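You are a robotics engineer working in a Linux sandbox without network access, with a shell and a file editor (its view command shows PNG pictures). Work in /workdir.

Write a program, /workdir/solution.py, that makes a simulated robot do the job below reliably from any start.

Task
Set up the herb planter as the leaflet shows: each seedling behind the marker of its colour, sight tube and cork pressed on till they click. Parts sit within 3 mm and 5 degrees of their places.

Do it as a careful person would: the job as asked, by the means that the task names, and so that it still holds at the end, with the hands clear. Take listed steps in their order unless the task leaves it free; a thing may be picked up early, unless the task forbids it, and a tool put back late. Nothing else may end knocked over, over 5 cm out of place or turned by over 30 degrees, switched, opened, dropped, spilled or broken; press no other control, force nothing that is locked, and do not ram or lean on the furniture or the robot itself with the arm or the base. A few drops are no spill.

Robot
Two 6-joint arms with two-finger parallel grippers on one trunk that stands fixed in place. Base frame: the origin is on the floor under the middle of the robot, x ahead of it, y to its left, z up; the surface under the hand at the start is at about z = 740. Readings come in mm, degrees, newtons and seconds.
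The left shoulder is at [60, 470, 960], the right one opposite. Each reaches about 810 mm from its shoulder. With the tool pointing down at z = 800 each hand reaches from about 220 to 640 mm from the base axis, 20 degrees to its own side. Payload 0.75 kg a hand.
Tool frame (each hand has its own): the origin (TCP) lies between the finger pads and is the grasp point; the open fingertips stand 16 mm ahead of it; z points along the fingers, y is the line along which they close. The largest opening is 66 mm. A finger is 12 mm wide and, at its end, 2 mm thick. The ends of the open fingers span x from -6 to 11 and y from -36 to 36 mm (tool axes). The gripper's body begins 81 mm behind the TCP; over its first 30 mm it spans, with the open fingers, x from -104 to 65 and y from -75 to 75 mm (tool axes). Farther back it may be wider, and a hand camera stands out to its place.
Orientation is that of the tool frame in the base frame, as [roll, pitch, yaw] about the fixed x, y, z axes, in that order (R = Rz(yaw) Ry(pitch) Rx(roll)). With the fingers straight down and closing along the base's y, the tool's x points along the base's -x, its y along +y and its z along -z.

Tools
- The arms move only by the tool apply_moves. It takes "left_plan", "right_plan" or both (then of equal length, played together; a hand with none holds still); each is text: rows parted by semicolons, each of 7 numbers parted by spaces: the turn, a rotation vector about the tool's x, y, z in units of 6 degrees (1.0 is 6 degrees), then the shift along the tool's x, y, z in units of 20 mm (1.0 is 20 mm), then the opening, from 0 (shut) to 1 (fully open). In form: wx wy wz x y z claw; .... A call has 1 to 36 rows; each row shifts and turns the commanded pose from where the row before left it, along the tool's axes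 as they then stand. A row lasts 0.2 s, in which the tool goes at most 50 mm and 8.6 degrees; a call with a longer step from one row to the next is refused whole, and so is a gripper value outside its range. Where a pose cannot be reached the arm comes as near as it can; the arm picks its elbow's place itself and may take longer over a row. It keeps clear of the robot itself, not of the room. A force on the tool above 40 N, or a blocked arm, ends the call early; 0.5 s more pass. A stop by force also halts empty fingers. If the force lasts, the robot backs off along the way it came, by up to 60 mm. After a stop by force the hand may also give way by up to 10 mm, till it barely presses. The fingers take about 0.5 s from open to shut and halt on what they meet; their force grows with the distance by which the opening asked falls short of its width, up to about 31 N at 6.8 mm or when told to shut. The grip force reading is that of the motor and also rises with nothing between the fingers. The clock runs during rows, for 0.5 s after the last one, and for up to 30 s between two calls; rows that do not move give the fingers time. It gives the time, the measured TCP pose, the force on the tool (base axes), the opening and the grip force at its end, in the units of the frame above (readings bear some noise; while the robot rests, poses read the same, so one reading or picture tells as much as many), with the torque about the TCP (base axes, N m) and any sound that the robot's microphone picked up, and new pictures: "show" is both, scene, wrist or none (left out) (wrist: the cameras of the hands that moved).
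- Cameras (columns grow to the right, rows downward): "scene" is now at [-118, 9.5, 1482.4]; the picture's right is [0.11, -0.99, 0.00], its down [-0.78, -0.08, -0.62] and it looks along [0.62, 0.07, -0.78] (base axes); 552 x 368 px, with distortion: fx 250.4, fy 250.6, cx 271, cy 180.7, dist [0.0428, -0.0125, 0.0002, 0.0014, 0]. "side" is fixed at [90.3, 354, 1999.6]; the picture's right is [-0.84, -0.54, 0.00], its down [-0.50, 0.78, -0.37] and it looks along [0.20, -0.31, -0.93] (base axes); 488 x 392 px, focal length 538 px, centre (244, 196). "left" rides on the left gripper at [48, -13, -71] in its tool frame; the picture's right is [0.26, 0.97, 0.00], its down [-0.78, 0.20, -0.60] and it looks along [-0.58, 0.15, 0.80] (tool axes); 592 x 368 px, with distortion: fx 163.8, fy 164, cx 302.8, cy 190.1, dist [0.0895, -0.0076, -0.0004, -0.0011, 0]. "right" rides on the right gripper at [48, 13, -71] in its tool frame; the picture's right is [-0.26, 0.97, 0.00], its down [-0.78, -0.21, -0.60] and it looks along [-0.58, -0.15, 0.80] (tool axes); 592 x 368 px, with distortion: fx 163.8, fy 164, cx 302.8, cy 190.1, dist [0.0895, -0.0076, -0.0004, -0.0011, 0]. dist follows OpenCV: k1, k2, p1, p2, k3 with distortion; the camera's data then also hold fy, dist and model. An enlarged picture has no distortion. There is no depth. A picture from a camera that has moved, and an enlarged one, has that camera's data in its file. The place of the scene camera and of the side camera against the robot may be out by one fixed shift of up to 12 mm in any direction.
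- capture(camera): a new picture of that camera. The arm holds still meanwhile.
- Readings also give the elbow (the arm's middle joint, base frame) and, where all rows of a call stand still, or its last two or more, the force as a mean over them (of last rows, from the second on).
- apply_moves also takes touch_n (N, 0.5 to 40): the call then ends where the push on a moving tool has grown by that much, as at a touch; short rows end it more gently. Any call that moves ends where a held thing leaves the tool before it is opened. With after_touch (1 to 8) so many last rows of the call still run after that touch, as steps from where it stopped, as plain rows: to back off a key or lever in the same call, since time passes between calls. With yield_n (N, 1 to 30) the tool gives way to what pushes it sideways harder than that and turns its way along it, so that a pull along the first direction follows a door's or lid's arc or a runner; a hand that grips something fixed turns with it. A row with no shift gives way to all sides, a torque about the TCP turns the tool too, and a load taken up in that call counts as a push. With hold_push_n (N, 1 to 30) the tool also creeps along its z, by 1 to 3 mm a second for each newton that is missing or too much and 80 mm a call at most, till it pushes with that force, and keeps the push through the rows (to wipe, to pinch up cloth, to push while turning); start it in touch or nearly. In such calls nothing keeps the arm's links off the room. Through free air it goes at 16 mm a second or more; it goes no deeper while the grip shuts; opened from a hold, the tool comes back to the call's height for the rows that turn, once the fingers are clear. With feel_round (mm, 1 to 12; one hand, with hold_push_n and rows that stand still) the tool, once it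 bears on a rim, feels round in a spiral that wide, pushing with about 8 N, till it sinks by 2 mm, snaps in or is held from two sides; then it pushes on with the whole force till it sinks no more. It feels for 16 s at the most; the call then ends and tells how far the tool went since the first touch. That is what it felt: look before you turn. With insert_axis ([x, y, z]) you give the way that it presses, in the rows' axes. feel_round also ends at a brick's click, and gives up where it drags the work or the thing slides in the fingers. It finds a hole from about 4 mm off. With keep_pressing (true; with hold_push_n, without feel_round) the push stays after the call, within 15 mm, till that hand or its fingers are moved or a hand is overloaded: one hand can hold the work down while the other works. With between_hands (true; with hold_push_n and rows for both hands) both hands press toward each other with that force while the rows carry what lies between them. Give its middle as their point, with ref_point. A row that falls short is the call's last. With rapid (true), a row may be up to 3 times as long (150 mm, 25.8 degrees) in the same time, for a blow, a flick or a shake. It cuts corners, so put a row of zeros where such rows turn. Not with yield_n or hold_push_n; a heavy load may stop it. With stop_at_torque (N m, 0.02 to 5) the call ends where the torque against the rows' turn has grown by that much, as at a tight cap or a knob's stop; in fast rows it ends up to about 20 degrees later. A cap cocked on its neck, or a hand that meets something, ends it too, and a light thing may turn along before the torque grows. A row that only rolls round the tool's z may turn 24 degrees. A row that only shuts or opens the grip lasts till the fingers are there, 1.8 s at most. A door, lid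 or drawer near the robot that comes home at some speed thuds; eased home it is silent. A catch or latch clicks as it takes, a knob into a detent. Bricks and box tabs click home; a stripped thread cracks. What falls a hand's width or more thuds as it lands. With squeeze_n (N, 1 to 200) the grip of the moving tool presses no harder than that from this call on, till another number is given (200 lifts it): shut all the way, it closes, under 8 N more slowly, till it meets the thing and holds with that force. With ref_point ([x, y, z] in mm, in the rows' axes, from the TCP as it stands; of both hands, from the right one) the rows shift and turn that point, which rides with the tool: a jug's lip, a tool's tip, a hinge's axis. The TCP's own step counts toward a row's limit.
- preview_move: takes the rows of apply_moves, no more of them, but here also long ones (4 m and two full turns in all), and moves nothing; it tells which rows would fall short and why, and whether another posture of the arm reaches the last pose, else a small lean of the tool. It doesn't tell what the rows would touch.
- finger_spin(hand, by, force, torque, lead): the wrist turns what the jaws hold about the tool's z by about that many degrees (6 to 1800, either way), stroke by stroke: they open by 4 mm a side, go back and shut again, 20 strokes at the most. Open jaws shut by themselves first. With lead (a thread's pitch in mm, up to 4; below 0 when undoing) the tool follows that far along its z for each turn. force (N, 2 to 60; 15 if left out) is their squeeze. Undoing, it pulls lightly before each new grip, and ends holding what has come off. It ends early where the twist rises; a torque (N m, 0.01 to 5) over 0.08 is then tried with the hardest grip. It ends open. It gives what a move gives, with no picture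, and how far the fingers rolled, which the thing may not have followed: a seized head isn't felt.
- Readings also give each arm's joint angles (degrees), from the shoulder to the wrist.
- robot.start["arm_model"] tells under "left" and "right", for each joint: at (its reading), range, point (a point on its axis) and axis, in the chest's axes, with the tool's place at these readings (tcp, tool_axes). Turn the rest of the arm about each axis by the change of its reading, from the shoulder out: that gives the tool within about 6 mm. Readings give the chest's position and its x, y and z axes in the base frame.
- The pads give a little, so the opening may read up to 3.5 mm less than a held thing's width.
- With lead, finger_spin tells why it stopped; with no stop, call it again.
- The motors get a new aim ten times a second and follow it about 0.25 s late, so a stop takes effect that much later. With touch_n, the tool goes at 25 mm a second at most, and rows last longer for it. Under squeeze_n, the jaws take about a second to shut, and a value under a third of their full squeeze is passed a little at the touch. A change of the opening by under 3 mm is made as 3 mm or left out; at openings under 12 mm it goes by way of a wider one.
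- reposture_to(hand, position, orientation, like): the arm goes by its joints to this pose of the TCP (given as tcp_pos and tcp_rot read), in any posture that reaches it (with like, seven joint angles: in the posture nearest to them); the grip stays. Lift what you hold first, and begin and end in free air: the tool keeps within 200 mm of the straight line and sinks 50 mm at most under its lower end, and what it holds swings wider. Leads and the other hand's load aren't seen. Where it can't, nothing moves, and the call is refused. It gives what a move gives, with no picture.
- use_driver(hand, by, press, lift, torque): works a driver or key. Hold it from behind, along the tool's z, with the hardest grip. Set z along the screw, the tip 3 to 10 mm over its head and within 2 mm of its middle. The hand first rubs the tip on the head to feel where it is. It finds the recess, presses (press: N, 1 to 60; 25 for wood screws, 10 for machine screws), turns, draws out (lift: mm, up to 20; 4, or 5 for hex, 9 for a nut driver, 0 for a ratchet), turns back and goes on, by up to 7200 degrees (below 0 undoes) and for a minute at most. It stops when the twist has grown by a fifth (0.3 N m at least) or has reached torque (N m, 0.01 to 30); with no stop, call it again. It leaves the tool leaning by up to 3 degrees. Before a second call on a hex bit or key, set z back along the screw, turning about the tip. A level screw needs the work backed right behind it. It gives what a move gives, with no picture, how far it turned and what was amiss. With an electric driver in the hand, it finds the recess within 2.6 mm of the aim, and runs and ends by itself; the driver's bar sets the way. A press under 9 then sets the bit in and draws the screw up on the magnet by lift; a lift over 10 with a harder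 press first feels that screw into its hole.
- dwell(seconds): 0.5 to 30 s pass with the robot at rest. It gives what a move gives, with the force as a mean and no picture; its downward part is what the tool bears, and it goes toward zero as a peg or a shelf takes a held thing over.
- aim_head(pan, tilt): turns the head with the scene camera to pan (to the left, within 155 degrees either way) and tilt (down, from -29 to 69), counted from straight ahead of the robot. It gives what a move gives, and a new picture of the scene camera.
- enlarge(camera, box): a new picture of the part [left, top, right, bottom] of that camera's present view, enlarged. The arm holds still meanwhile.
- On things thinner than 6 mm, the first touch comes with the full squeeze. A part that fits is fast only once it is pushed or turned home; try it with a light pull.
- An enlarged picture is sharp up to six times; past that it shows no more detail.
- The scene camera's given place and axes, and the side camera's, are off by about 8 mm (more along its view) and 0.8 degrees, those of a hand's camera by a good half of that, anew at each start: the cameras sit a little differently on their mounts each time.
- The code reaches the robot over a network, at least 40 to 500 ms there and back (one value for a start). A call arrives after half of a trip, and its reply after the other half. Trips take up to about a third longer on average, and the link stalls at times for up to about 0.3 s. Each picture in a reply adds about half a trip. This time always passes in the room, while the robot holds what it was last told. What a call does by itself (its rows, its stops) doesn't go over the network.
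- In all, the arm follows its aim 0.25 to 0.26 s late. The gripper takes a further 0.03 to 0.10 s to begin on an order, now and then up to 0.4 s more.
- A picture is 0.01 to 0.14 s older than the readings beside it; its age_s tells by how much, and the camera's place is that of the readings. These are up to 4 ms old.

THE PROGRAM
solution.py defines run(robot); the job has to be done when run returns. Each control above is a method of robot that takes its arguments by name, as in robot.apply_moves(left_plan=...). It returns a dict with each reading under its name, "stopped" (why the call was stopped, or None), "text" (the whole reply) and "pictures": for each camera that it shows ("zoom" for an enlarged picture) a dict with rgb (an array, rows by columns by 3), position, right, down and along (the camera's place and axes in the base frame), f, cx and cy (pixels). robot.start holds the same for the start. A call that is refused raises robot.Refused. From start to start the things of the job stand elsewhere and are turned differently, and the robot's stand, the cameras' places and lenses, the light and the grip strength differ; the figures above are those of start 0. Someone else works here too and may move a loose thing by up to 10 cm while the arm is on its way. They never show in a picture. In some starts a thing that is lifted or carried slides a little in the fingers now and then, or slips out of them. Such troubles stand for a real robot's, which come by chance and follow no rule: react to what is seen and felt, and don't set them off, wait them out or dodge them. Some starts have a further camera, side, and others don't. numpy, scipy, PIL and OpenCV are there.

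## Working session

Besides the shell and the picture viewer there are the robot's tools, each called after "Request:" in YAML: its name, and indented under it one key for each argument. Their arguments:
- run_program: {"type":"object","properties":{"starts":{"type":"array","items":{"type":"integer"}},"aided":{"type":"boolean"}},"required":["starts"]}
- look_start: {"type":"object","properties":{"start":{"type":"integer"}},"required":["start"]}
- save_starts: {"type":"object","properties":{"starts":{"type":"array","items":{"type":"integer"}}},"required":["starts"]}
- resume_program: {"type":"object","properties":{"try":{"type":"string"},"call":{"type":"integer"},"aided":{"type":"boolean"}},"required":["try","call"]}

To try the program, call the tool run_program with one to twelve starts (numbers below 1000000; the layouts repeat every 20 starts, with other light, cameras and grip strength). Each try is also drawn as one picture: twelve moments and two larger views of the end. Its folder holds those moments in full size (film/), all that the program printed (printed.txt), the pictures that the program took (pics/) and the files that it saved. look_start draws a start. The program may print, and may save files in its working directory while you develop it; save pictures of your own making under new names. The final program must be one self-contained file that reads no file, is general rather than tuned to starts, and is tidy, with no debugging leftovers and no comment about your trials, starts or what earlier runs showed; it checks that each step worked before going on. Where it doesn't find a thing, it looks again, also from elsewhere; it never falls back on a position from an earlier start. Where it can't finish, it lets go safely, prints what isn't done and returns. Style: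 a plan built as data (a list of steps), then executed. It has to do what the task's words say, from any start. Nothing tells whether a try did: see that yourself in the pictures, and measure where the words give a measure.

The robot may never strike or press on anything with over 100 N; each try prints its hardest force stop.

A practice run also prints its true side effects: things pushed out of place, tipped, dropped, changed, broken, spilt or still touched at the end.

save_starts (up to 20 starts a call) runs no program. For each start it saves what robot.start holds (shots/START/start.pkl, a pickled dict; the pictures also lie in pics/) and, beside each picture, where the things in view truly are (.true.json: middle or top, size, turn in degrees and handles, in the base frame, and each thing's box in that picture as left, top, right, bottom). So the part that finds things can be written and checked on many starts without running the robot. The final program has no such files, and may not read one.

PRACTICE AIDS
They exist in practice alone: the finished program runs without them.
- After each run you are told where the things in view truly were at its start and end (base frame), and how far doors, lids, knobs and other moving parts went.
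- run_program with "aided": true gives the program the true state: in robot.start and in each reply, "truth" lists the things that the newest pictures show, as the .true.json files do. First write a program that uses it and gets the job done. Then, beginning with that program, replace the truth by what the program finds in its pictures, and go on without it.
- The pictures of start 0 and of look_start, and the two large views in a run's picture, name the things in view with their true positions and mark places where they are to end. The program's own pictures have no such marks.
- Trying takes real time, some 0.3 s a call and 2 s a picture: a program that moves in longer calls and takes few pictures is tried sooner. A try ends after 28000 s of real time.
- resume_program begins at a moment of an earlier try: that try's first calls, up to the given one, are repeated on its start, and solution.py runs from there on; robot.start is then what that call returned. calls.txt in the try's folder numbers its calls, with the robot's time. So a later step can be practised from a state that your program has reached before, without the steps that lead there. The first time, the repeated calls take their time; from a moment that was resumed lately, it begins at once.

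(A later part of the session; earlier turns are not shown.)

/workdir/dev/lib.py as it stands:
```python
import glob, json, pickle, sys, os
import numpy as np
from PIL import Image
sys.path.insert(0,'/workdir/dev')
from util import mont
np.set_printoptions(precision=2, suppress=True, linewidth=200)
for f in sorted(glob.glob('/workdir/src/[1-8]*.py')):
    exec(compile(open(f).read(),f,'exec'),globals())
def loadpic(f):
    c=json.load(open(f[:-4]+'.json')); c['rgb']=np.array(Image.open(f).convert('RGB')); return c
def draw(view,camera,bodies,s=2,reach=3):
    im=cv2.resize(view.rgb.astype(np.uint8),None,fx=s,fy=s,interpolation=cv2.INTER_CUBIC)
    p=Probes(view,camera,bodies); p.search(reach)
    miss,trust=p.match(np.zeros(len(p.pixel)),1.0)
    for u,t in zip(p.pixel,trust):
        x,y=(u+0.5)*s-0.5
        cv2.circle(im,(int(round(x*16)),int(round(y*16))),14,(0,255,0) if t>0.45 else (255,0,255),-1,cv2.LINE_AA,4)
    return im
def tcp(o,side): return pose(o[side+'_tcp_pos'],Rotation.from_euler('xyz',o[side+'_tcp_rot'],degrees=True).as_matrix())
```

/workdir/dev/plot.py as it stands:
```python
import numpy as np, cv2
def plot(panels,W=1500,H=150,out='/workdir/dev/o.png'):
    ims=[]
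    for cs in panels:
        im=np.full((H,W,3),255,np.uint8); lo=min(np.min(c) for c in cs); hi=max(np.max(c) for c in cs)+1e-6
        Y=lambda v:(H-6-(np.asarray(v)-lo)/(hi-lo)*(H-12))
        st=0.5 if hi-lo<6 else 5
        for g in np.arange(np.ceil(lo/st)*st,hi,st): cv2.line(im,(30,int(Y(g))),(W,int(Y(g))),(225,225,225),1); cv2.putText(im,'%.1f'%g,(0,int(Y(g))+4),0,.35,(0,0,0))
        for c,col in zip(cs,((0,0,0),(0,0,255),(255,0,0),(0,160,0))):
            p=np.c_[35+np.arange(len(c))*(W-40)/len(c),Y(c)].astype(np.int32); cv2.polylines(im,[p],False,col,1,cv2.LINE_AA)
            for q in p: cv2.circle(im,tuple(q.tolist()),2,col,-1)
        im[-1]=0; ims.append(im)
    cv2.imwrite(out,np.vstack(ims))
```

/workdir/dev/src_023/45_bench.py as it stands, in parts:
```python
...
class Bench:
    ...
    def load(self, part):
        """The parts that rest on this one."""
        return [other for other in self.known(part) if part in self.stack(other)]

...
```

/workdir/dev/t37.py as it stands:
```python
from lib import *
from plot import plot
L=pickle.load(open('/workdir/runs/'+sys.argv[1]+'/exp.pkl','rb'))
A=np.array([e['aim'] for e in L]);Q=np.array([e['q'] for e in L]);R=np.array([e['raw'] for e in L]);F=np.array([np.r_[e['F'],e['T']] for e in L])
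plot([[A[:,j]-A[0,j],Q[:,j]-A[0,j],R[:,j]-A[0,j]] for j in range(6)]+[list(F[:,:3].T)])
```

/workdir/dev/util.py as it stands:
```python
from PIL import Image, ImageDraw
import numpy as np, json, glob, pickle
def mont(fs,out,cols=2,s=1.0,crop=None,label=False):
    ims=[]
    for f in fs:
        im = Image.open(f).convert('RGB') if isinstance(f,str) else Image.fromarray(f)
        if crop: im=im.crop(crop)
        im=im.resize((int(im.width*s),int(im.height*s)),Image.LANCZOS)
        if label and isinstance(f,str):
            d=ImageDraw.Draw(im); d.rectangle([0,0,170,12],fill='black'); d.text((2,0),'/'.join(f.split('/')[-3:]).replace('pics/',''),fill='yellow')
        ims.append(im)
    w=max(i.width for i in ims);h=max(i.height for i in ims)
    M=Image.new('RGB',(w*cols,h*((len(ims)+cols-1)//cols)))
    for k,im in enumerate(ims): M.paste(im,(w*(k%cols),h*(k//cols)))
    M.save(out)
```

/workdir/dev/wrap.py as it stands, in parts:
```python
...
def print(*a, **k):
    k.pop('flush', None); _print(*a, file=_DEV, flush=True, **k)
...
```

Request:
run_program:
  starts: [8]
  aided: true

```text
start 8: the program ran to its end; ended at 196 s after 157 calls; force stops 0; side effects: none; picture: runs/026_start8/film.png
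truly, at the start (base frame, mm): level float middle [440.0, 145.0, 785.0], turned -90.0 degrees; bamboo deck middle [444.0, -55.0, 763.0], turned -90.0 degrees; slotted plant pot middle [355.0, 140.0, 771.0], turned -90.0 degrees; basil seedling middle [355.0, -173.0, 790.0], turned -90.0 degrees; basil marker middle [580.0, -260.0, 779.0], turned -90.0 degrees; slotted plant pot middle [355.0, 57.0, 771.0], turned -90.0 degrees; chives seedling middle [355.0, -243.0, 797.0], turned -90.0 degrees; chives marker middle [440.0, -260.0, 779.0], turned -90.0 degrees; slotted plant pot middle [355.0, -26.0, 771.0], turned -90.0 degrees; parsley seedling middle [355.0, -103.0, 787.0], turned -90.0 degrees; parsley marker middle [510.0, -260.0, 779.0], turned -90.0 degrees; clear sight tube middle [585.0, 145.0, 774.0], turned -90.0 degrees; cork stopper middle [515.0, 147.0, 765.0], turned -90.0 degrees; knurled gland nut middle [383.0, -375.0, 747.0], turned -90.0 degrees; potting board middle [480.0, -55.0, 754.0], turned -90.0 degrees; knurled gland nut middle [452.0, -375.0, 747.0], turned -90.0 degrees
truly, at the end (base frame, mm): level float middle [440.0, 145.0, 785.0], turned -90.0 degrees; bamboo deck middle [444.0, -55.0, 763.0], turned -90.0 degrees; slotted plant pot middle [355.0, 140.0, 771.0], turned -90.0 degrees; basil seedling middle [355.0, -173.0, 790.0], turned -90.0 degrees; basil marker middle [580.0, -260.0, 779.0], turned -90.0 degrees; slotted plant pot middle [355.0, 57.0, 771.0], turned -90.0 degrees; chives seedling middle [355.0, -243.0, 797.0], turned -90.0 degrees; chives marker middle [440.0, -260.0, 779.0], turned -90.0 degrees; slotted plant pot middle [355.0, -26.0, 771.0], turned -90.0 degrees; parsley seedling middle [355.0, -103.0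, 787.0], turned -90.0 degrees; parsley marker middle [510.0, -260.0, 779.0], turned -90.0 degrees; clear sight tube middle [585.0, 145.0, 774.0], turned -90.0 degrees; cork stopper middle [515.0, 147.0, 765.0], turned -90.0 degrees; blue planter trough middle [553.0, -55.0, 777.0], turned -90.0 degrees; potting board middle [480.0, -55.0, 754.0], turned -90.0 degrees; planter leaflet middle [774.0, -37.0, 873.0], turned -92.0 degrees
t: 2.5
left_tcp_pos: [269.7, 104.8, 1087.9]
left_tcp_rot: [179.4, -0.4, 179.9]
left_contact_force: [1.4, -2.3, 1.7]
left_torque: [0.1, 0.06, -0.03]
left_finger_gap: 66.0
left_grip_force: 0.1
left_joint angles: [60.1, 13.4, 0.0, 67.0, 0.0, 100.3, 60.0]
left_elbow: [123.9, 359.0, 1237.9]
right_tcp_pos: [523.8, -47.7, 942.6]
right_tcp_rot: [172.4, 22.4, 177.6]
right_contact_force: [-4.7, -5.1, -0.2]
right_torque: [-0.02, 0.13, -0.04]
right_finger_gap: 66.0
right_grip_force: 0.1
right_joint angles: [45.9, 45.7, 0.0, 44.5, -12.0, 69.4, 49.0]
right_elbow: [239.0, -286.0, 1127.0]
right joints allow a turn about the tool's z of: [120.0, -220.0]
chest position: [-0.1, -0.1, 959.9]
chest axes: [[1.0, 0.0, 0.0], [0.0, 1.0, 0.0], [0.0, 0.0, 1.0]]
head pan, tilt: [-12.9, 52.2]
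['stopped', 'text', 't', 'left_tcp_pos', 'left_tcp_rot', 'left_contact_force', 'left_torque', 'left_finger_gap', 'left_grip_force', 'left_joint angles', 'left_elbow', 'right_tcp_pos', 'right_tcp_rot', 'right_contact_force', 'right_torque', 'right_finger_gap', 'right_grip_force', 'right_joint angles', 'right_elbow', "right joints allow a turn about the tool's z of", 'chest position', 'chest axes', 'head pan, tilt', 'truth', 'pictures']
every row is in reach
right hand would fall short: row 1 (row 1: joint 2 at its end (1 is at the shoulder); short by 271.0 mm and 0.0 degrees; no clear posture reaches the last pose from here)
```

```bash
cd /workdir/dev; cut -c1-300 ../runs/026_start8/printed.txt | head -40; python3 t37.py 026_start8
```

```text
t: 2.5
left_tcp_pos: [269.7, 104.8, 1087.9]
left_tcp_rot: [179.4, -0.4, 179.9]
left_contact_force: [1.4, -2.3, 1.7]
left_torque: [0.1, 0.06, -0.03]
left_finger_gap: 66.0
left_grip_force: 0.1
left_joint angles: [60.1, 13.4, 0.0, 67.0, 0.0, 100.3, 60.0]
left_elbow: [123.9, 359.0, 1237.9]
right_tcp_pos: [523.8, -47.7, 942.6]
right_tcp_rot: [172.4, 22.4, 177.6]
right_contact_force: [-4.7, -5.1, -0.2]
right_torque: [-0.02, 0.13, -0.04]
right_finger_gap: 66.0
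right_grip_force: 0.1
right_joint angles: [45.9, 45.7, 0.0, 44.5, -12.0, 69.4, 49.0]
right_elbow: [239.0, -286.0, 1127.0]
right joints allow a turn about the tool's z of: [120.0, -220.0]
chest position: [-0.1, -0.1, 959.9]
chest axes: [[1.0, 0.0, 0.0], [0.0, 1.0, 0.0], [0.0, 0.0, 1.0]]
head pan, tilt: [-12.9, 52.2]
['stopped', 'text', 't', 'left_tcp_pos', 'left_tcp_rot', 'left_contact_force', 'left_torque', 'left_finger_gap', 'left_grip_force', 'left_joint angles', 'left_elbow', 'right_tcp_pos', 'right_tcp_rot', 'right_contact_force', 'right_torque', 'right_finger_gap', 'right_grip_force', 'right_joint angles'
every row is in reach
right hand would fall short: row 1 (row 1: joint 2 at its end (1 is at the shoulder); short by 271.0 mm and 0.0 degrees; no clear posture reaches the last pose from here)
```

View /workdir/dev/o.png

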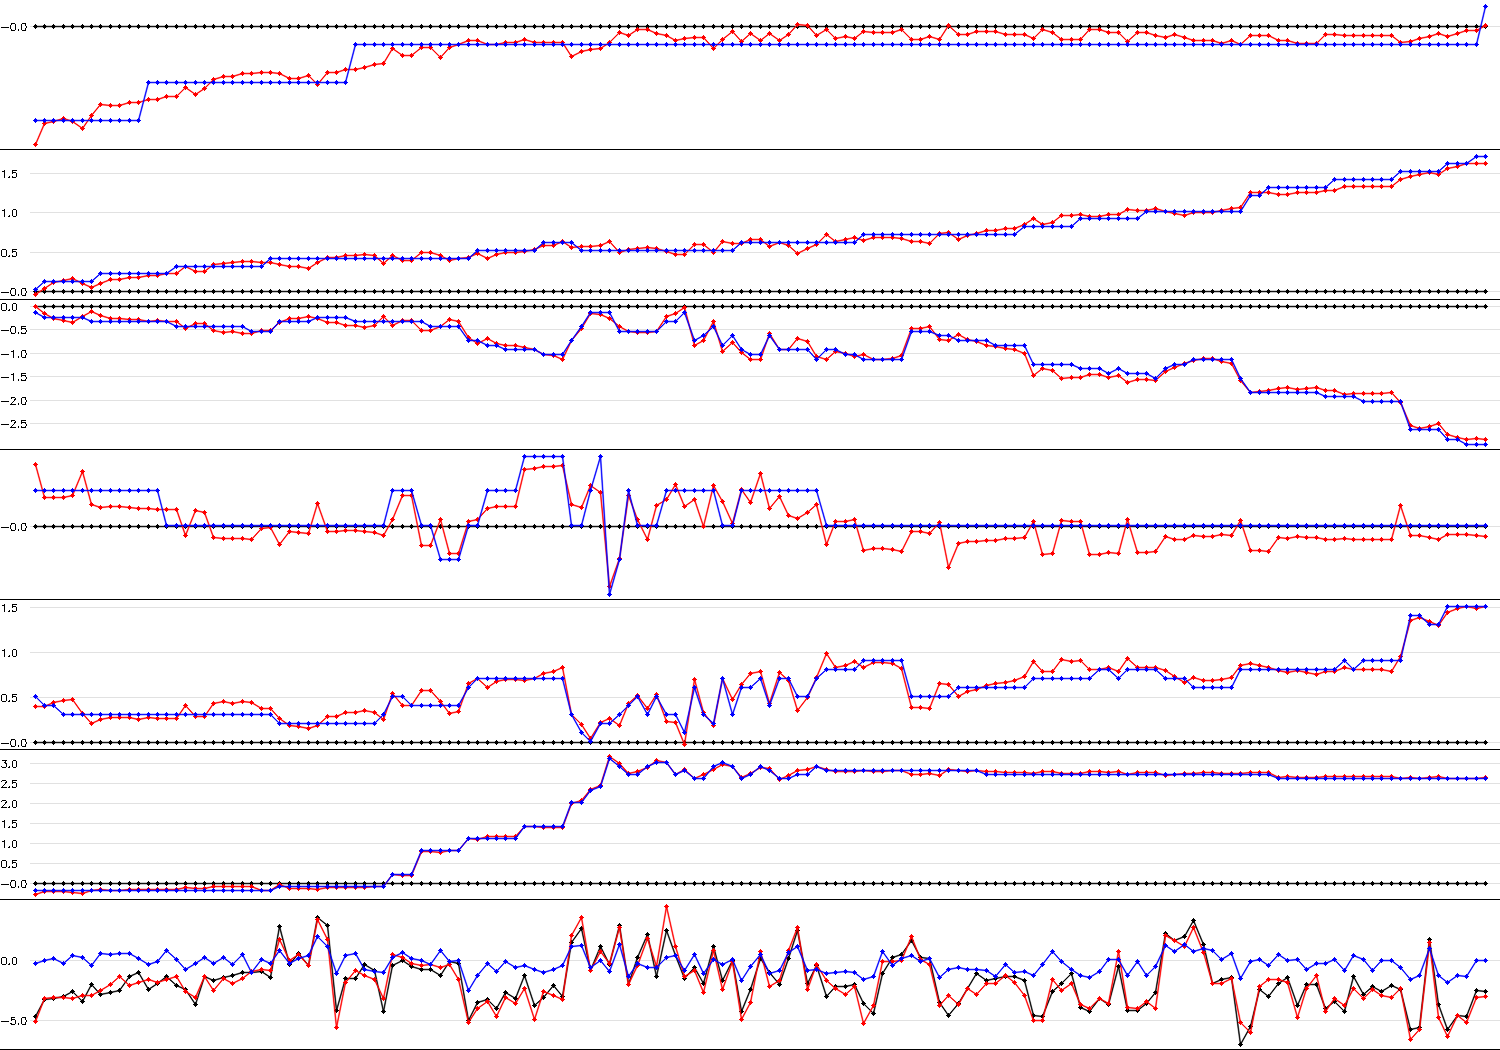

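```bash
cd /workdir/dev; cat > t38.py <<'E'
from lib import *
np.set_printoptions(precision=2, suppress=True, linewidth=220, floatmode='fixed', sign=' ')
D=[]
for run in sorted(glob.glob('/workdir/runs/'+sys.argv[1])):
    J=pickle.load(open(run+'/joint.pkl','rb'))
    for i,e in enumerate(J):
        if 'dip' in e['by'] and 'dip' not in J[i-1]['by'] and e['F'][2]<4:
            D.append((e['aim']-e['aim0'],e['q']-e['q0'],e['q0'],e['aim']-e['q'],e['aim0']-e['q0']))
D=np.array(D); print(len(D))
for lo,hi in ((0,50),(50,70),(70,150)):
    S=D[(D[:,2,2]>lo)&(D[:,2,2]<=hi)]; print('elbow',lo,hi,len(S))
    for j in range(6):
        da,dq=S[:,0,j],S[:,1,j]; A=np.c_[da,np.ones(len(da))]; c=np.linalg.lstsq(A,dq,rcond=None)[0]
        print('  j',j,'slope,mean',c,'res %.2f'%(dq-A@c).std(),'sd da %.2f'%da.std(),'lag after %.2f+-%.2f'%(S[:,3,j].mean(),S[:,3,j].std()),'before %.2f+-%.2f'%(S[:,4,j].mean(),S[:,4,j].std()))
E
python3 t38.py '024*'
```

```text
85
elbow 0 50 28
  j 0 slope,mean [ 0.07 -0.00] res 0.04 sd da 0.15 lag after 0.02+-0.11 before -0.03+-0.12
  j 1 slope,mean [ 0.03  0.55] res 0.32 sd da 0.67 lag after -0.07+-0.31 before -1.35+-0.68
  j 2 slope,mean [ 0.96  0.10] res 0.38 sd da 0.49 lag after 0.60+-0.42 before 0.69+-0.40
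  j 3 slope,mean [-0.38 -0.02] res 0.18 sd da 0.13 lag after -0.21+-0.22 before -0.19+-0.34
  j 4 slope,mean [ 0.48 -0.13] res 0.38 sd da 0.13 lag after -0.45+-0.25 before -0.57+-0.35
  j 5 slope,mean [-0.12  0.02] res 0.21 sd da 0.22 lag after 0.26+-0.27 before 0.24+-0.35
elbow 50 70 22
  j 0 slope,mean [ 0.02 -0.00] res 0.05 sd da 0.17 lag after 0.02+-0.10 before -0.00+-0.13
  j 1 slope,mean [ 0.07  0.32] res 0.36 sd da 0.66 lag after 0.10+-0.24 before -1.34+-0.73
  j 2 slope,mean [ 0.37  0.20] res 0.35 sd da 0.50 lag after 0.40+-0.33 before 0.60+-0.43
  j 3 slope,mean [-0.20 -0.06] res 0.19 sd da 0.13 lag after -0.29+-0.25 before -0.36+-0.34
  j 4 slope,mean [-0.35 -0.27] res 0.28 sd da 0.13 lag after -0.32+-0.22 before -0.60+-0.35
  j 5 slope,mean [-0.42  0.10] res 0.30 sd da 0.22 lag after 0.23+-0.27 before 0.30+-0.40
elbow 70 150 35
  j 0 slope,mean [-0.00 -0.01] res 0.03 sd da 0.15 lag after 0.01+-0.08 before -0.05+-0.14
  j 1 slope,mean [-0.22  0.92] res 0.21 sd da 0.55 lag after 0.38+-0.12 before -0.02+-0.69
  j 2 slope,mean [ 0.06  0.06] res 0.15 sd da 0.42 lag after 0.11+-0.24 before 0.38+-0.32
  j 3 slope,mean [ 0.55 -0.13] res 0.27 sd da 0.12 lag after -0.32+-0.26 before -0.46+-0.32
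  j 4 slope,mean [-0.43 -0.17] res 0.28 sd da 0.11 lag after -0.10+-0.22 before -0.36+-0.30
  j 5 slope,mean [ 0.65  0.17] res 0.37 sd da 0.20 lag after 0.14+-0.27 before 0.34+-0.34
```

```bash
cd /workdir; wc -l src/*.py; cat src/10_base.py src/25_kit.py
```

```text
   84 src/10_base.py
  156 src/20_shapes.py
  156 src/25_kit.py
  380 src/30_vision.py
   62 src/40_chain.py
  193 src/45_bench.py
  235 src/50_hand.py
  213 src/55_reach.py
  281 src/60_job.py
 1760 total
"""Sets up the herb planter: float, deck, sight tube, cork, pots, seedlings and markers.

The head camera maps the kit by fitting models of the parts to the edges in its pictures. Each
hand is then steered by its own camera, which sees the held part and its place at once.
Lengths are in mm, angles in degrees unless a name says otherwise, poses are 4 x 4 matrices.
"""
from dataclasses import dataclass, replace
from itertools import product
from operator import itemgetter

import cv2
import numpy as np
from scipy.spatial import ConvexHull
from scipy.spatial.transform import Rotation

UP = np.array([0.0, 0.0, 1.0])
FIRST = itemgetter(0)


class Trouble(Exception):
    """A step did not go as planned."""


# ---------------------------------------------------------------------------------- poses

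def turn(vector):
    """The rotation matrix of a rotation vector."""
    return cv2.Rodrigues(np.radians(np.asarray(vector, float)))[0]


def turn_of(matrix):
    """The rotation vector of a rotation matrix."""
    return np.degrees(Rotation.from_matrix(matrix).as_rotvec())


def pose(place=(0, 0, 0), axes=None):
    out = np.eye(4)
    out[:3, 3] = place
    if axes is not None:
        out[:3, :3] = axes
    return out


def upright(place, yaw=0.0):
    return pose(place, turn([0, 0, yaw]))


def inverse(frame):
    return np.linalg.inv(frame)


def carry(frame, points):
    return np.asarray(points, float) @ frame[:3, :3].T + frame[:3, 3]


def nudged(frame, step):
    """The frame shifted by step[:3] and turned about its own origin by step[3:], in outer axes."""
    return pose(frame[:3, 3] + step[:3], turn(step[3:]) @ frame[:3, :3])


def step_between(start, end):
    return np.r_[end[:3, 3] - start[:3, 3], turn_of(end[:3, :3] @ start[:3, :3].T)]


def raised(frame, height):
    return pose(frame[:3, 3] + height * UP, frame[:3, :3])


def yaw_of(frame):
    return np.degrees(np.arctan2(frame[1, 0] - frame[0, 1], frame[0, 0] + frame[1, 1]))


def lean_of(frame):
    return np.degrees(np.arccos(np.clip(frame[2, 2], -1, 1)))


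def norm(vector):
    return float(np.linalg.norm(vector))


def unit(vectors):
    return vectors / np.maximum(np.linalg.norm(vectors, axis=-1, keepdims=True), 1e-9)


# ---------------------------------------------------------------------------------- the kit

TABLE = 740.0
BOARD = np.array([170.0, 235.0, 12.0])
PITCH = 70.0
WELL, FILLER, POCKET = (0.0, 125.0), (0.0, -123.3), -44.6
HERBS = {'basil': ('purple', 77), 'chives': ('yellow', 90), 'parsley': ('orange', 70)}


def board_shape():
    """The potting board, with the rack for the markers and the stand for the float."""
    xs, ys, rack = (-BOARD[0], BOARD[0]), (-BOARD[1], BOARD[1]), ((-60, 120), (-223, -187.3))
    shape = Shape().box('board', xs, ys, (-BOARD[2], 0)).frame(xs, ys, 0, 12)
    shape.box('walnut', *rack, (0, 16)).frame(*rack, 16, 4).frame(*rack, 0, 4)
    return shape.lathe('walnut', [(17.8, 0), (17.8, 12.3), (11.3, 12.3), (11.3, 0)], (0, 1, 2),
                       at=(-40, 200))


def trough_shape():
    shape = Shape().box('blue', (-31, 31), (-146, 146), (0, 4))
    for sign in (1, -1):
        shape.box('blue', (sign * 30.7, sign * 36.8), (-150, 150), (0, 51))
        shape.box('blue', (-35, 35), (sign * 146, sign * 152), (0, 51))
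        shape.box('blue', (sign * 26.6, sign * 30.7), (-146, 146), (0, 44))
        shape.box('blue', (-31, 31), (sign * 141.3, sign * 146), (0, 44))
    for height in (0, 51):
        shape.frame((-36.8, 36.8), (-152, 152), height, 8)
    shape.frame((-30.7, 30.7), (-146, 146), 51).frame((-26.6, 26.6), (-141.3, 141.3), 44)
    shape.lathe('blue', [(13.5, 4), (13.5, 30.7), (12, 30.7), (12, 4)], (1, 2), at=WELL)
    for y in (PITCH, 0, -PITCH):
        rims = [((-50.8, -36.8), 11.8, 22.2), ((-50.8, -36.8), 11.8, 46), ((-47.7, -41.4), 7.1, 46),
                ((-47.3, -41.9), 6.7, 45.4), ((-47.3, -41.9), 6.7, 22.2)]
        corners = np.array([[(xs[end], y + sign * half, z) for xs, half, z in rims]
                            for end, sign in ((0, -1), (0, 1), (1, 1), (1, -1), (0, -1))])
        for side, (start, end) in enumerate(zip(corners, corners[1:])):
            shape.hull('blue', [*start, *end])
            for rim in (0, 1, 2, 3) if side == 0 else (2, 3) if side == 2 else (1, 2, 3):
                shape.line(start[rim], end[rim])
    return shape


def deck_shape():
    holes = [(0, y, 21.6) for y in (PITCH, 0, -PITCH)] + [(*FILLER, 11.75)]
    shape = Shape().box('bamboo', (-30, 30), (-145, 145), (0, 15), holes)
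    for height in (0, 15):
        shape.frame((-30, 30), (-145, 145), height, 4)
    for x, y, radius in holes:
        shape.lathe('bamboo', [(radius, 0), (radius, 15)], (0, 1), at=(x, y))
    return shape.lathe('bamboo', [(8.4, 15), (8.4, 21), (7.5, 23), (5.6, 23), (5.6, 0)], (1, 3),
                       at=WELL)


def float_shape():
    shape = Shape().lathe('white', [(0, 0), (10, 0), (10, 17), (3.8, 20)], (2,), (1,))
    return shape.lathe('red', [(3.8, 20), (3.8, 63), (2.5, 65.3), (0, 66)], (0,), (0,))


def tube_shape():
    return Shape().lathe('glass', [(12.7, 0), (12.7, 44), (11, 45), (0, 45)], (0, 1), (0,))


def cork_shape():
    return Shape().lathe('cork', [(0, 0), (10.2, 0.3), (11.8, 12.5), (16, 12.5), (16, 24),
                                  (15, 25.7), (0, 26)], (1, 3, 5), (1, 3))


def pot_shape():
    return Shape().lathe('clay', [(0, 0), (18.2, 0.3), (21, 26.3), (26, 26.3), (26, 38),
                                  (17.2, 37.6), (15, 4), (0, 4)], (1, 3, 4, 5), (1, 3))


def seedling_shape(colour, height):
    shape = Shape().lathe(colour, [(0, 0), (14.2, 0.3), (16.1, 20), (16.7, 49), (15.2, 50)],
                          (1, 4), (1, 2))
    shape.lathe('soil', [(15.2, 50), (0, 50)])
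    return shape.lathe('unknown', [(6, 50), (16, 65), (16, height), (0, height)])


def marker_shape(colour):
    half, shape = [(4.5, 0), (6, 3), (6, 30), (18, 32), (18, 54)], Shape()
    for piece in (half[:3], half[2:]):
        shape.hull(colour, [(x, sign * y, z) for x in (-2, 2) for sign in (1, -1) for y, z in piece])
    outline = half + [(-y, z) for y, z in half[::-1]] + half[:1]
    for x, (start, end) in product((-2, 2), zip(outline, outline[1:])):
        shape.line((x, *start), (x, *end))
    return shape


@dataclass(eq=False)
class Kind:
    """A sort of part and how to hold it.

    The fingertips reach down to the height low, and lean by tilt at the most. Each of the holds is
    (y, width): where along the part they close and how wide it is there. A part that is not round
    may be gripped awry by the headings.
    """
    shape: Shape
    low: float = 0.0
    holds: tuple = ()
    squeeze: float = 200.0
    tilt: int = 45
    round: bool = False
    headings: tuple = (0,)
    sockets: tuple = ()
    colour: str = None


KINDS = {
    'trough': Kind(trough_shape()),
    'board': Kind(board_shape()),
    'deck': Kind(deck_shape(), 8.5, ((PITCH / 2, 28), (-PITCH / 2, 28), (118, 54), (-118, 54)),
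                 tilt=30),
    'pot': Kind(pot_shape(), 29.5, ((0, 52),), 14, round=True),
    **{f'{herb} seedling': Kind(seedling_shape(colour, height), 38.5, ((0, 33),), 14, round=True,
                                colour=colour) for herb, (colour, height) in HERBS.items()},
    **{f'{herb} marker': Kind(marker_shape(colour), 37, ((0, 36),), tilt=70,
                              headings=(-15, -10, -5, 0, 5, 10, 15),
                              sockets=((-40, -205), (30, -205), (100, -205)), colour=colour)
       for herb, (colour, _) in HERBS.items()},
    'float': Kind(float_shape(), 50, ((0, 7),), 14, round=True, sockets=((-40, 200),)),
    'tube': Kind(tube_shape(), 22, ((0, 26),), round=True),
    'cork': Kind(cork_shape(), 16.5, ((0, 32),), round=True),
}


@dataclass(eq=False)
class Step:
    """One step of the leaflet: a part of this kind goes to the place at, in the frame of base.

    clear is the height over that seat at which the part is free of the base. Each of the gates is
    (height, play): there it enters an opening, and has to be aimed that well. sights are points of
    the base to look at, where the part hides its place. A part that clicks is pressed home.
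    """
    name: str
    kind: str
    base: str
    at: tuple
    clear: float
    gates: tuple = ()
    sights: tuple = ()
    clicks: bool = False


ROW = (('basil', PITCH), ('chives', 0.0), ('parsley', -PITCH))
PLAN = [
    Step('float', 'float', 'trough', (*WELL, 7), 44, ((24, 0.8),)),
    Step('deck', 'deck', 'trough', (0, 0, 44), 30, ((29, 0.7), (7, 0.4)),
         sights=((-40, PITCH, 50), (-40, -PITCH, 50))),
    Step('sight tube', 'tube', 'deck', (*WELL, 16.5), 14, ((6.5, 0.6),), clicks=True),
    Step('cork', 'cork', 'deck', (*FILLER, 4), 11, ((11, 0.6),), clicks=True),
    *[Step(f'{herb} pot', 'pot', 'deck', (0, y, -10.5), 26, ((25.5, 1.2),)) for herb, y in ROW],
    *[Step(f'{herb} seedling', f'{herb} seedling', f'{herb} pot', (0, 0, 4), 34, ((34, 1.2),))
      for herb, _ in sorted(ROW, key=lambda entry: HERBS[entry[0]][1])],
    *[Step(f'{herb} marker', f'{herb} marker', 'trough', (POCKET, y, 28), 18, ((18, 0.4),))
      for herb, y in ROW],
]
```

```bash
cd /workdir; cat src/40_chain.py src/50_hand.py
```

```text
# ---------------------------------------------------------------------------------- kinematics

JOINTS = [0, 1, 3, 4, 5, 6]
FULL_LENGTH = 602.0
CRANK = 12.5


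class Chain:
    """The six joints of one arm, from the model that the robot gives at its start."""

    def __init__(self, start, side):
        model = start['arm_model'][side]
        chest = pose(start['chest position'], np.array(start['chest axes'], float).T)
        self.at = np.array(model['at'], float)[JOINTS]
        self.limits = np.array(model['range'], float)[JOINTS]
        self.limits[2, 0] = CRANK + 3
        self.points = carry(chest, np.array(model['point'])[JOINTS])
        self.axes = unit(np.array(model['axis'], float)[JOINTS] @ chest[:3, :3].T)
        left, _, right = np.linalg.svd(np.array(model['tool_axes'], float).T)
        self.tool = chest @ pose(model['tcp'], left @ right)
        self.shoulder, self.wrist = self.points[1], carry(inverse(self.tool), self.points[4])

    def links(self, angles):
        """The tool's pose, and a point on each joint's axis and that axis."""
        frame, points, axes = np.eye(4), [], []
        for point, axis, angle in zip(self.points, self.axes, angles - self.at):
            points.append(carry(frame, point))
            axes.append(frame[:3, :3] @ axis)
            spin = turn(axis * angle)
            frame = frame @ pose(point - spin @ point, spin)
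        return frame @ self.tool, np.array(points), np.array(axes)

    def slopes(self, angles):
        """The tool's pose, and its shift and turn for a degree of each joint."""
        tool, points, axes = self.links(angles)
        return tool, np.c_[np.radians(np.cross(axes, tool[:3, 3] - points)), axes].T

    def posture(self, goal):
        """Nearly the joint angles that reach goal with the elbow up and the wrist bent forward."""
        arm = carry(goal, self.wrist) - self.shoulder
        fold, slope = np.degrees(np.arccos([min(norm(arm) / FULL_LENGTH, 1), unit(arm)[2]]))
        waist = np.degrees(np.arctan2(arm[1], arm[0])) * self.axes[0, 2]
        angles = np.array([waist, slope - fold - CRANK, 2 * fold + CRANK, 0, 0, 0])
        straight, _, axes = self.links(angles)
        forearm = np.c_[np.cross(axes[4], axes[3]), axes[4], axes[3]]
        bent = Rotation.from_matrix(forearm.T @ goal[:3, :3] @ straight[:3, :3].T @ forearm)
        angles[3:] = bent.as_euler('ZYZ', degrees=True) * (1, 1, np.sign(axes[5] @ axes[3]))
        return angles

    def solve(self, goal, angles):
        """The joint angles near the given ones that come closest to goal, and the miss in mm."""
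        scale = np.array([1, 1, 1, 3, 3, 3.0])
        for _ in range(40):
            tool, slopes = self.slopes(angles)
            miss, slopes = step_between(tool, goal) * scale, slopes * scale[:, None]
            if norm(miss) < 0.01:
                break
            step = np.linalg.solve(slopes.T @ slopes + 0.01 * np.eye(6), slopes.T @ miss)
            angles = np.clip(angles + step * min(1, 20 / np.abs(step).max()), *self.limits.T)
        return angles, norm(miss)


# ---------------------------------------------------------------------------------- hands

class Gauge:
    """Learns, as a Kalman filter, where the tool truly is for given joint readings.

    The unknowns are an offset of each joint, one of the tool and one of the whole arm.
    """

    def __init__(self, chain):
        self.chain = chain
        self.joints, self.tool, self.base = np.zeros(6), np.eye(4), pose(chain.shoulder)
        self.doubt = np.diag(np.array([3] * 6 + [3, 3, 3, 2, 2, 2, 20, 20, 12, 1, 1, 1.0]) ** 2)

    def _stand(self):
        return self.base @ pose(-self.chain.shoulder)

    def pose(self, angles):
        return self._stand() @ self.chain.links(angles + self.joints)[0] @ self.tool

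    def posture(self, goal):
        return self.chain.posture(inverse(self._stand()) @ goal @ inverse(self.tool)) - self.joints

    def solve(self, goal, angles):
        angles, miss = self.chain.solve(inverse(self._stand()) @ goal @ inverse(self.tool),
                                        angles + self.joints)
        return angles - self.joints, miss

    def arm(self, goal):
        """The line from the shoulder to the wrist with the tool at goal."""
        return carry(goal @ inverse(self.tool), self.chain.wrist) - self.base[:3, 3]

    def _slopes(self, angles):
        tool, slopes = self.chain.slopes(angles + self.joints)
        whole = np.eye(6)
        whole[:3, 3:] = np.radians(np.cross(np.eye(3), tool[:3, 3] - self.chain.shoulder)).T
        return np.hstack([slopes, np.kron(np.eye(2), tool[:3, :3]), whole])

    def spread(self, angles):
        slopes = self._slopes(angles)
        return np.sqrt(np.diag(slopes @ self.doubt @ slopes.T))

    def loosen(self, shift, spin):
        self.doubt[6:12, 6:12] += np.diag([shift ** 2] * 3 + [spin ** 2] * 3)

    def learn(self, angles, seen, doubt):
        slopes, miss = self._slopes(angles), step_between(self.pose(angles), seen)
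        gain = self.doubt @ slopes.T @ np.linalg.inv(slopes @ self.doubt @ slopes.T + doubt)
        step = gain @ miss
        likeliest = nudged(self.pose(angles), slopes @ step)
        self.joints, self.base = self.joints + step[:6], nudged(self.base, step[12:])
        self.tool = self.tool @ inverse(self.pose(angles)) @ likeliest
        self.doubt = self.doubt - gain @ slopes @ self.doubt


class Hand:
    """One arm with its gripper. It is steered by its joints, whose friction is made up for."""

    PLAY = np.array([0.14, 0.68, 0.38, 0.1, 0.1, 0.17])
    STIFFNESS = np.radians([43, 265, 227, 10, 45, 10]) * 1000
    WIDEST = 66.0
    LONGEST = 594.0

    def __init__(self, robot, side):
        self.robot, self.side = robot, side
        self.chain = Chain(robot.start, side)
        self.gauge = Gauge(self.chain)
        self.read(robot.start)
        self.aim, self.opening = self.angles, self.WIDEST
        self.sag, self.strain = np.zeros(6), np.zeros(6)
        self.given_mount = inverse(self.read_pose) @ View(robot.start['pictures'][side]).given
        self.mount = self.given_mount
        self.home = pose((300, 400 * np.sign(self.chain.shoulder[1]), 1020), tool_axes(0, 0))
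        self.part, self.hold, self.held_gap = None, None, 0.0
        self.parked, self.calibrated, self.heard = False, False, ''

    def read(self, reply):
        def value(name):
            return reply[f'{self.side}_{name}']

        self.read_pose = pose(value('tcp_pos'), Rotation.from_euler(
            'xyz', value('tcp_rot'), degrees=True).as_matrix())
        self.angles = self.chain.solve(self.read_pose, np.array(value('joint angles'))[JOINTS])[0]
        self.gap, self.force = value('finger_gap'), np.array(value('contact_force'))

    @property
    def pose(self):
        return self.gauge.pose(self.angles)

    @property
    def holds(self):
        return self.part is not None and self.gap > max(self.held_gap - 4, 1.5)

    def command(self, aims, rest=1, **options):
        """Sends the arm through these joint angles, a row each."""
        sent, steps = self.chain.links(self.aim)[0], []
        for angles in aims:
            step = inverse(sent) @ self.chain.links(angles)[0]
            spin, shift = turn_of(step[:3, :3]).round(2), step[:3, 3].round(1)
            sent = sent @ pose(shift, turn(spin))
            steps.append((*spin / 6, *shift / 20))
        rows = '; '.join(' '.join(f'{value:.5f}' for value in (*step, self.opening / self.WIDEST))
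                         for step in steps + [np.zeros(6)] * rest)
        before = self.read_pose
        reply = self.robot.apply_moves(**{f'{self.side}_plan': rows, 'show': 'none'}, **options)
        self.read(reply)
        way = norm(step_between(before, self.read_pose) * (1, 1, 1, 3, 3, 3))
        self.gauge.loosen(0.15 + 0.004 * way, 0.05 + 0.001 * way)
        self.aim = self.angles + self.sag if reply['stopped'] else \
            self.chain.solve(sent, [self.aim, *aims][-1])[0]
        self.heard, self.parked = self.heard + reply['text'], False
        if self.part is not None and not self.holds:
            raise Trouble(f'the {self.part.name} has slipped out of the {self.side} hand')
        if reply['stopped']:
            raise Trouble(reply['stopped'])

    def follow(self, path, free=True):
        """Moves through a list of joint angles. In free air it learns how the joints sag."""
        start = self.angles
        strain = ((self.aim - start - self.sag) / self.PLAY).clip(-1.3, 1.3)
        aims = []
        for before, after in zip([start, *path], path):
            strain = np.clip(strain + (after - before) / 0.06, np.minimum(strain, -1),
                             np.maximum(strain, 1))
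            if not aims:
                aims.append(before + self.sag + 0.8 * strain * self.PLAY)
            aims.append(after + self.sag + strain * self.PLAY)
        for first in range(0, len(aims), 34):
            self.command(aims[first:first + 34])
        self.strain = strain.clip(-1, 1)
        if free:
            lag = self.aim - self.angles
            moved = (np.abs(self.angles - start) > 0.15) & (np.abs(strain) >= 1)
            self.sag = self.sag + 0.5 * moved * (lag - np.sign(strain) * self.PLAY - self.sag)
            self.sag = self.sag.clip(lag - 1.3 * self.PLAY, lag + 1.3 * self.PLAY)

    def joints_at(self, goal, near):
        angles, miss = self.gauge.solve(goal, near)
        if miss > 1:
            raise Trouble(f'the {self.side} hand cannot reach that far')
        return angles

    def line(self, angles, goal, pace):
        """The joint angles along the straight way from angles to goal, at most pace mm apart."""
        start, path = self.gauge.pose(angles), [angles]
        step = step_between(start, goal)
        for share in np.linspace(0, 1, int(max(norm(step[:3]) / pace, norm(step[3:]) / 5)) + 2)[1:]:
            path.append(self.joints_at(nudged(start, share * step), path[-1]))
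        return path[1:]

    def swing(self, angles, goal, pace):
        """The joint angles along the way to goal on which each joint turns evenly."""
        end = self.joints_at(goal, self.gauge.posture(goal))
        shares = np.linspace(0, 1, 9)
        frames = [self.gauge.pose(angles + share * (end - angles)) for share in shares]
        steps = np.array([step_between(a, b) for a, b in zip(frames, frames[1:])])
        count = 8 * max(np.linalg.norm(steps[:, :3], axis=1).max() / pace,
                        np.linalg.norm(steps[:, 3:], axis=1).max() / 6)
        return [angles + share * (end - angles) for share in np.linspace(0, 1, int(count) + 2)[1:]]

    def move(self, goal, pace=10, free=True):
        self.follow(self.line(self.angles, goal, pace), free)

    def slopes(self, angles, point):
        """How a point that rides with the tool shifts and turns for a degree of each joint."""
        tool, slopes = self.chain.slopes(angles + self.gauge.joints)
        slopes[:3] += np.radians(np.cross(slopes[3:].T, tool[:3, :3] @ point)).T
        return slopes

    def dipped(self, angles, point, height):
        """The angles, with the shoulder alone turned till the riding point is at that height."""
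        for _ in range(2):
            rise = height - carry(self.gauge.pose(angles), point)[2]
            angles = angles + np.eye(6)[1] * rise / self.slopes(angles, point)[2, 1]
        return angles

    def hover(self, goal, point, height):
        """The pose that much over goal from which the shoulder alone leads down to it."""
        angles = self.joints_at(goal, self.gauge.posture(goal))
        return self.gauge.pose(self.dipped(angles, point, carry(goal, point)[2] + height))

    def line_up(self, goal, point, within):
        """Trims the wrist till a dip will bring the riding point within that much of its goal."""
        level, weight = carry(goal, point)[2], 1 / np.array([0.2, 0.2, 0.1, 1, 1, 0.2])
        for tries in range(16):
            angles = self.dipped(self.angles, point, level)
            miss = step_between(self.gauge.pose(angles) @ pose(point), goal @ pose(point))
            slopes = self.slopes(angles, point) * (0, 1, 0, 1, 1, 1)
            change = np.linalg.lstsq(slopes * weight[:, None], miss * weight, 1e-6)[0]
            if norm((miss - slopes @ change)[3:5]) > 1.5 or carry(self.pose, point)[2] < level + 1.5:
                self.move(self.hover(goal, point, 7))
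            elif max(norm(miss[:2]), 1.5 * abs(miss[5])) < within * (1 + tries / 12):
                return
            else:
                self.trim(change * (0, 0, 0, 1, 1, 1))

    def trim(self, change):
        """Turns the joints a little further, taking up the play of those that turn back."""
        way, before = np.where(np.abs(change) > 0.03, np.sign(change), self.strain), self.angles
        self.command([self.aim + change + 0.8 * (way - self.strain) * self.PLAY])
        moved = self.angles - before
        self.strain = np.where(np.abs(moved) > 0.1, np.sign(moved), way)

    def dip(self, point, height):
        """Lowers the riding point toward that height by the shoulder, with the wrist at ease."""
        angles = self.dipped(self.angles, point, height)
        aim = self.aim - 1.3 * self.strain * self.PLAY
        aim[1] = angles[1] + self.sag[1] + self.PLAY[1]
        self.ease(aim, np.eye(6)[1])

    def sink(self, point, height):
        """Dips till the riding point is down at that height. Tells whether it got there."""
        for beyond in (1, 3, 5):
            self.dip(point, height - beyond)
            if carry(self.pose, point)[2] < height + 0.8:
                return True
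        return False

    def push(self, goal, point, force):
        """Bears down with the riding point at its goal, by that force as the joints' give tells."""
        angles = self.joints_at(goal, self.angles)
        give = np.degrees(self.slopes(angles, point)[2]) * -force / self.STIFFNESS
        strain = np.tanh(give / 0.3)
        self.ease(angles + self.sag + give + strain * self.PLAY, strain, 2)

    def relax(self):
        """Takes the strain off the joints, so that the hand stays put when it lets go."""
        self.ease(self.angles + self.sag, np.zeros(6))

    def ease(self, aim, strain, rest=1):
        self.strain = strain
        self.command([self.aim + share * (aim - self.aim) for share in (0.4, 0.7, 1)], rest)

    def set_fingers(self, opening, **options):
        self.opening = min(opening, self.WIDEST)
        self.command([], 3, **options)
```

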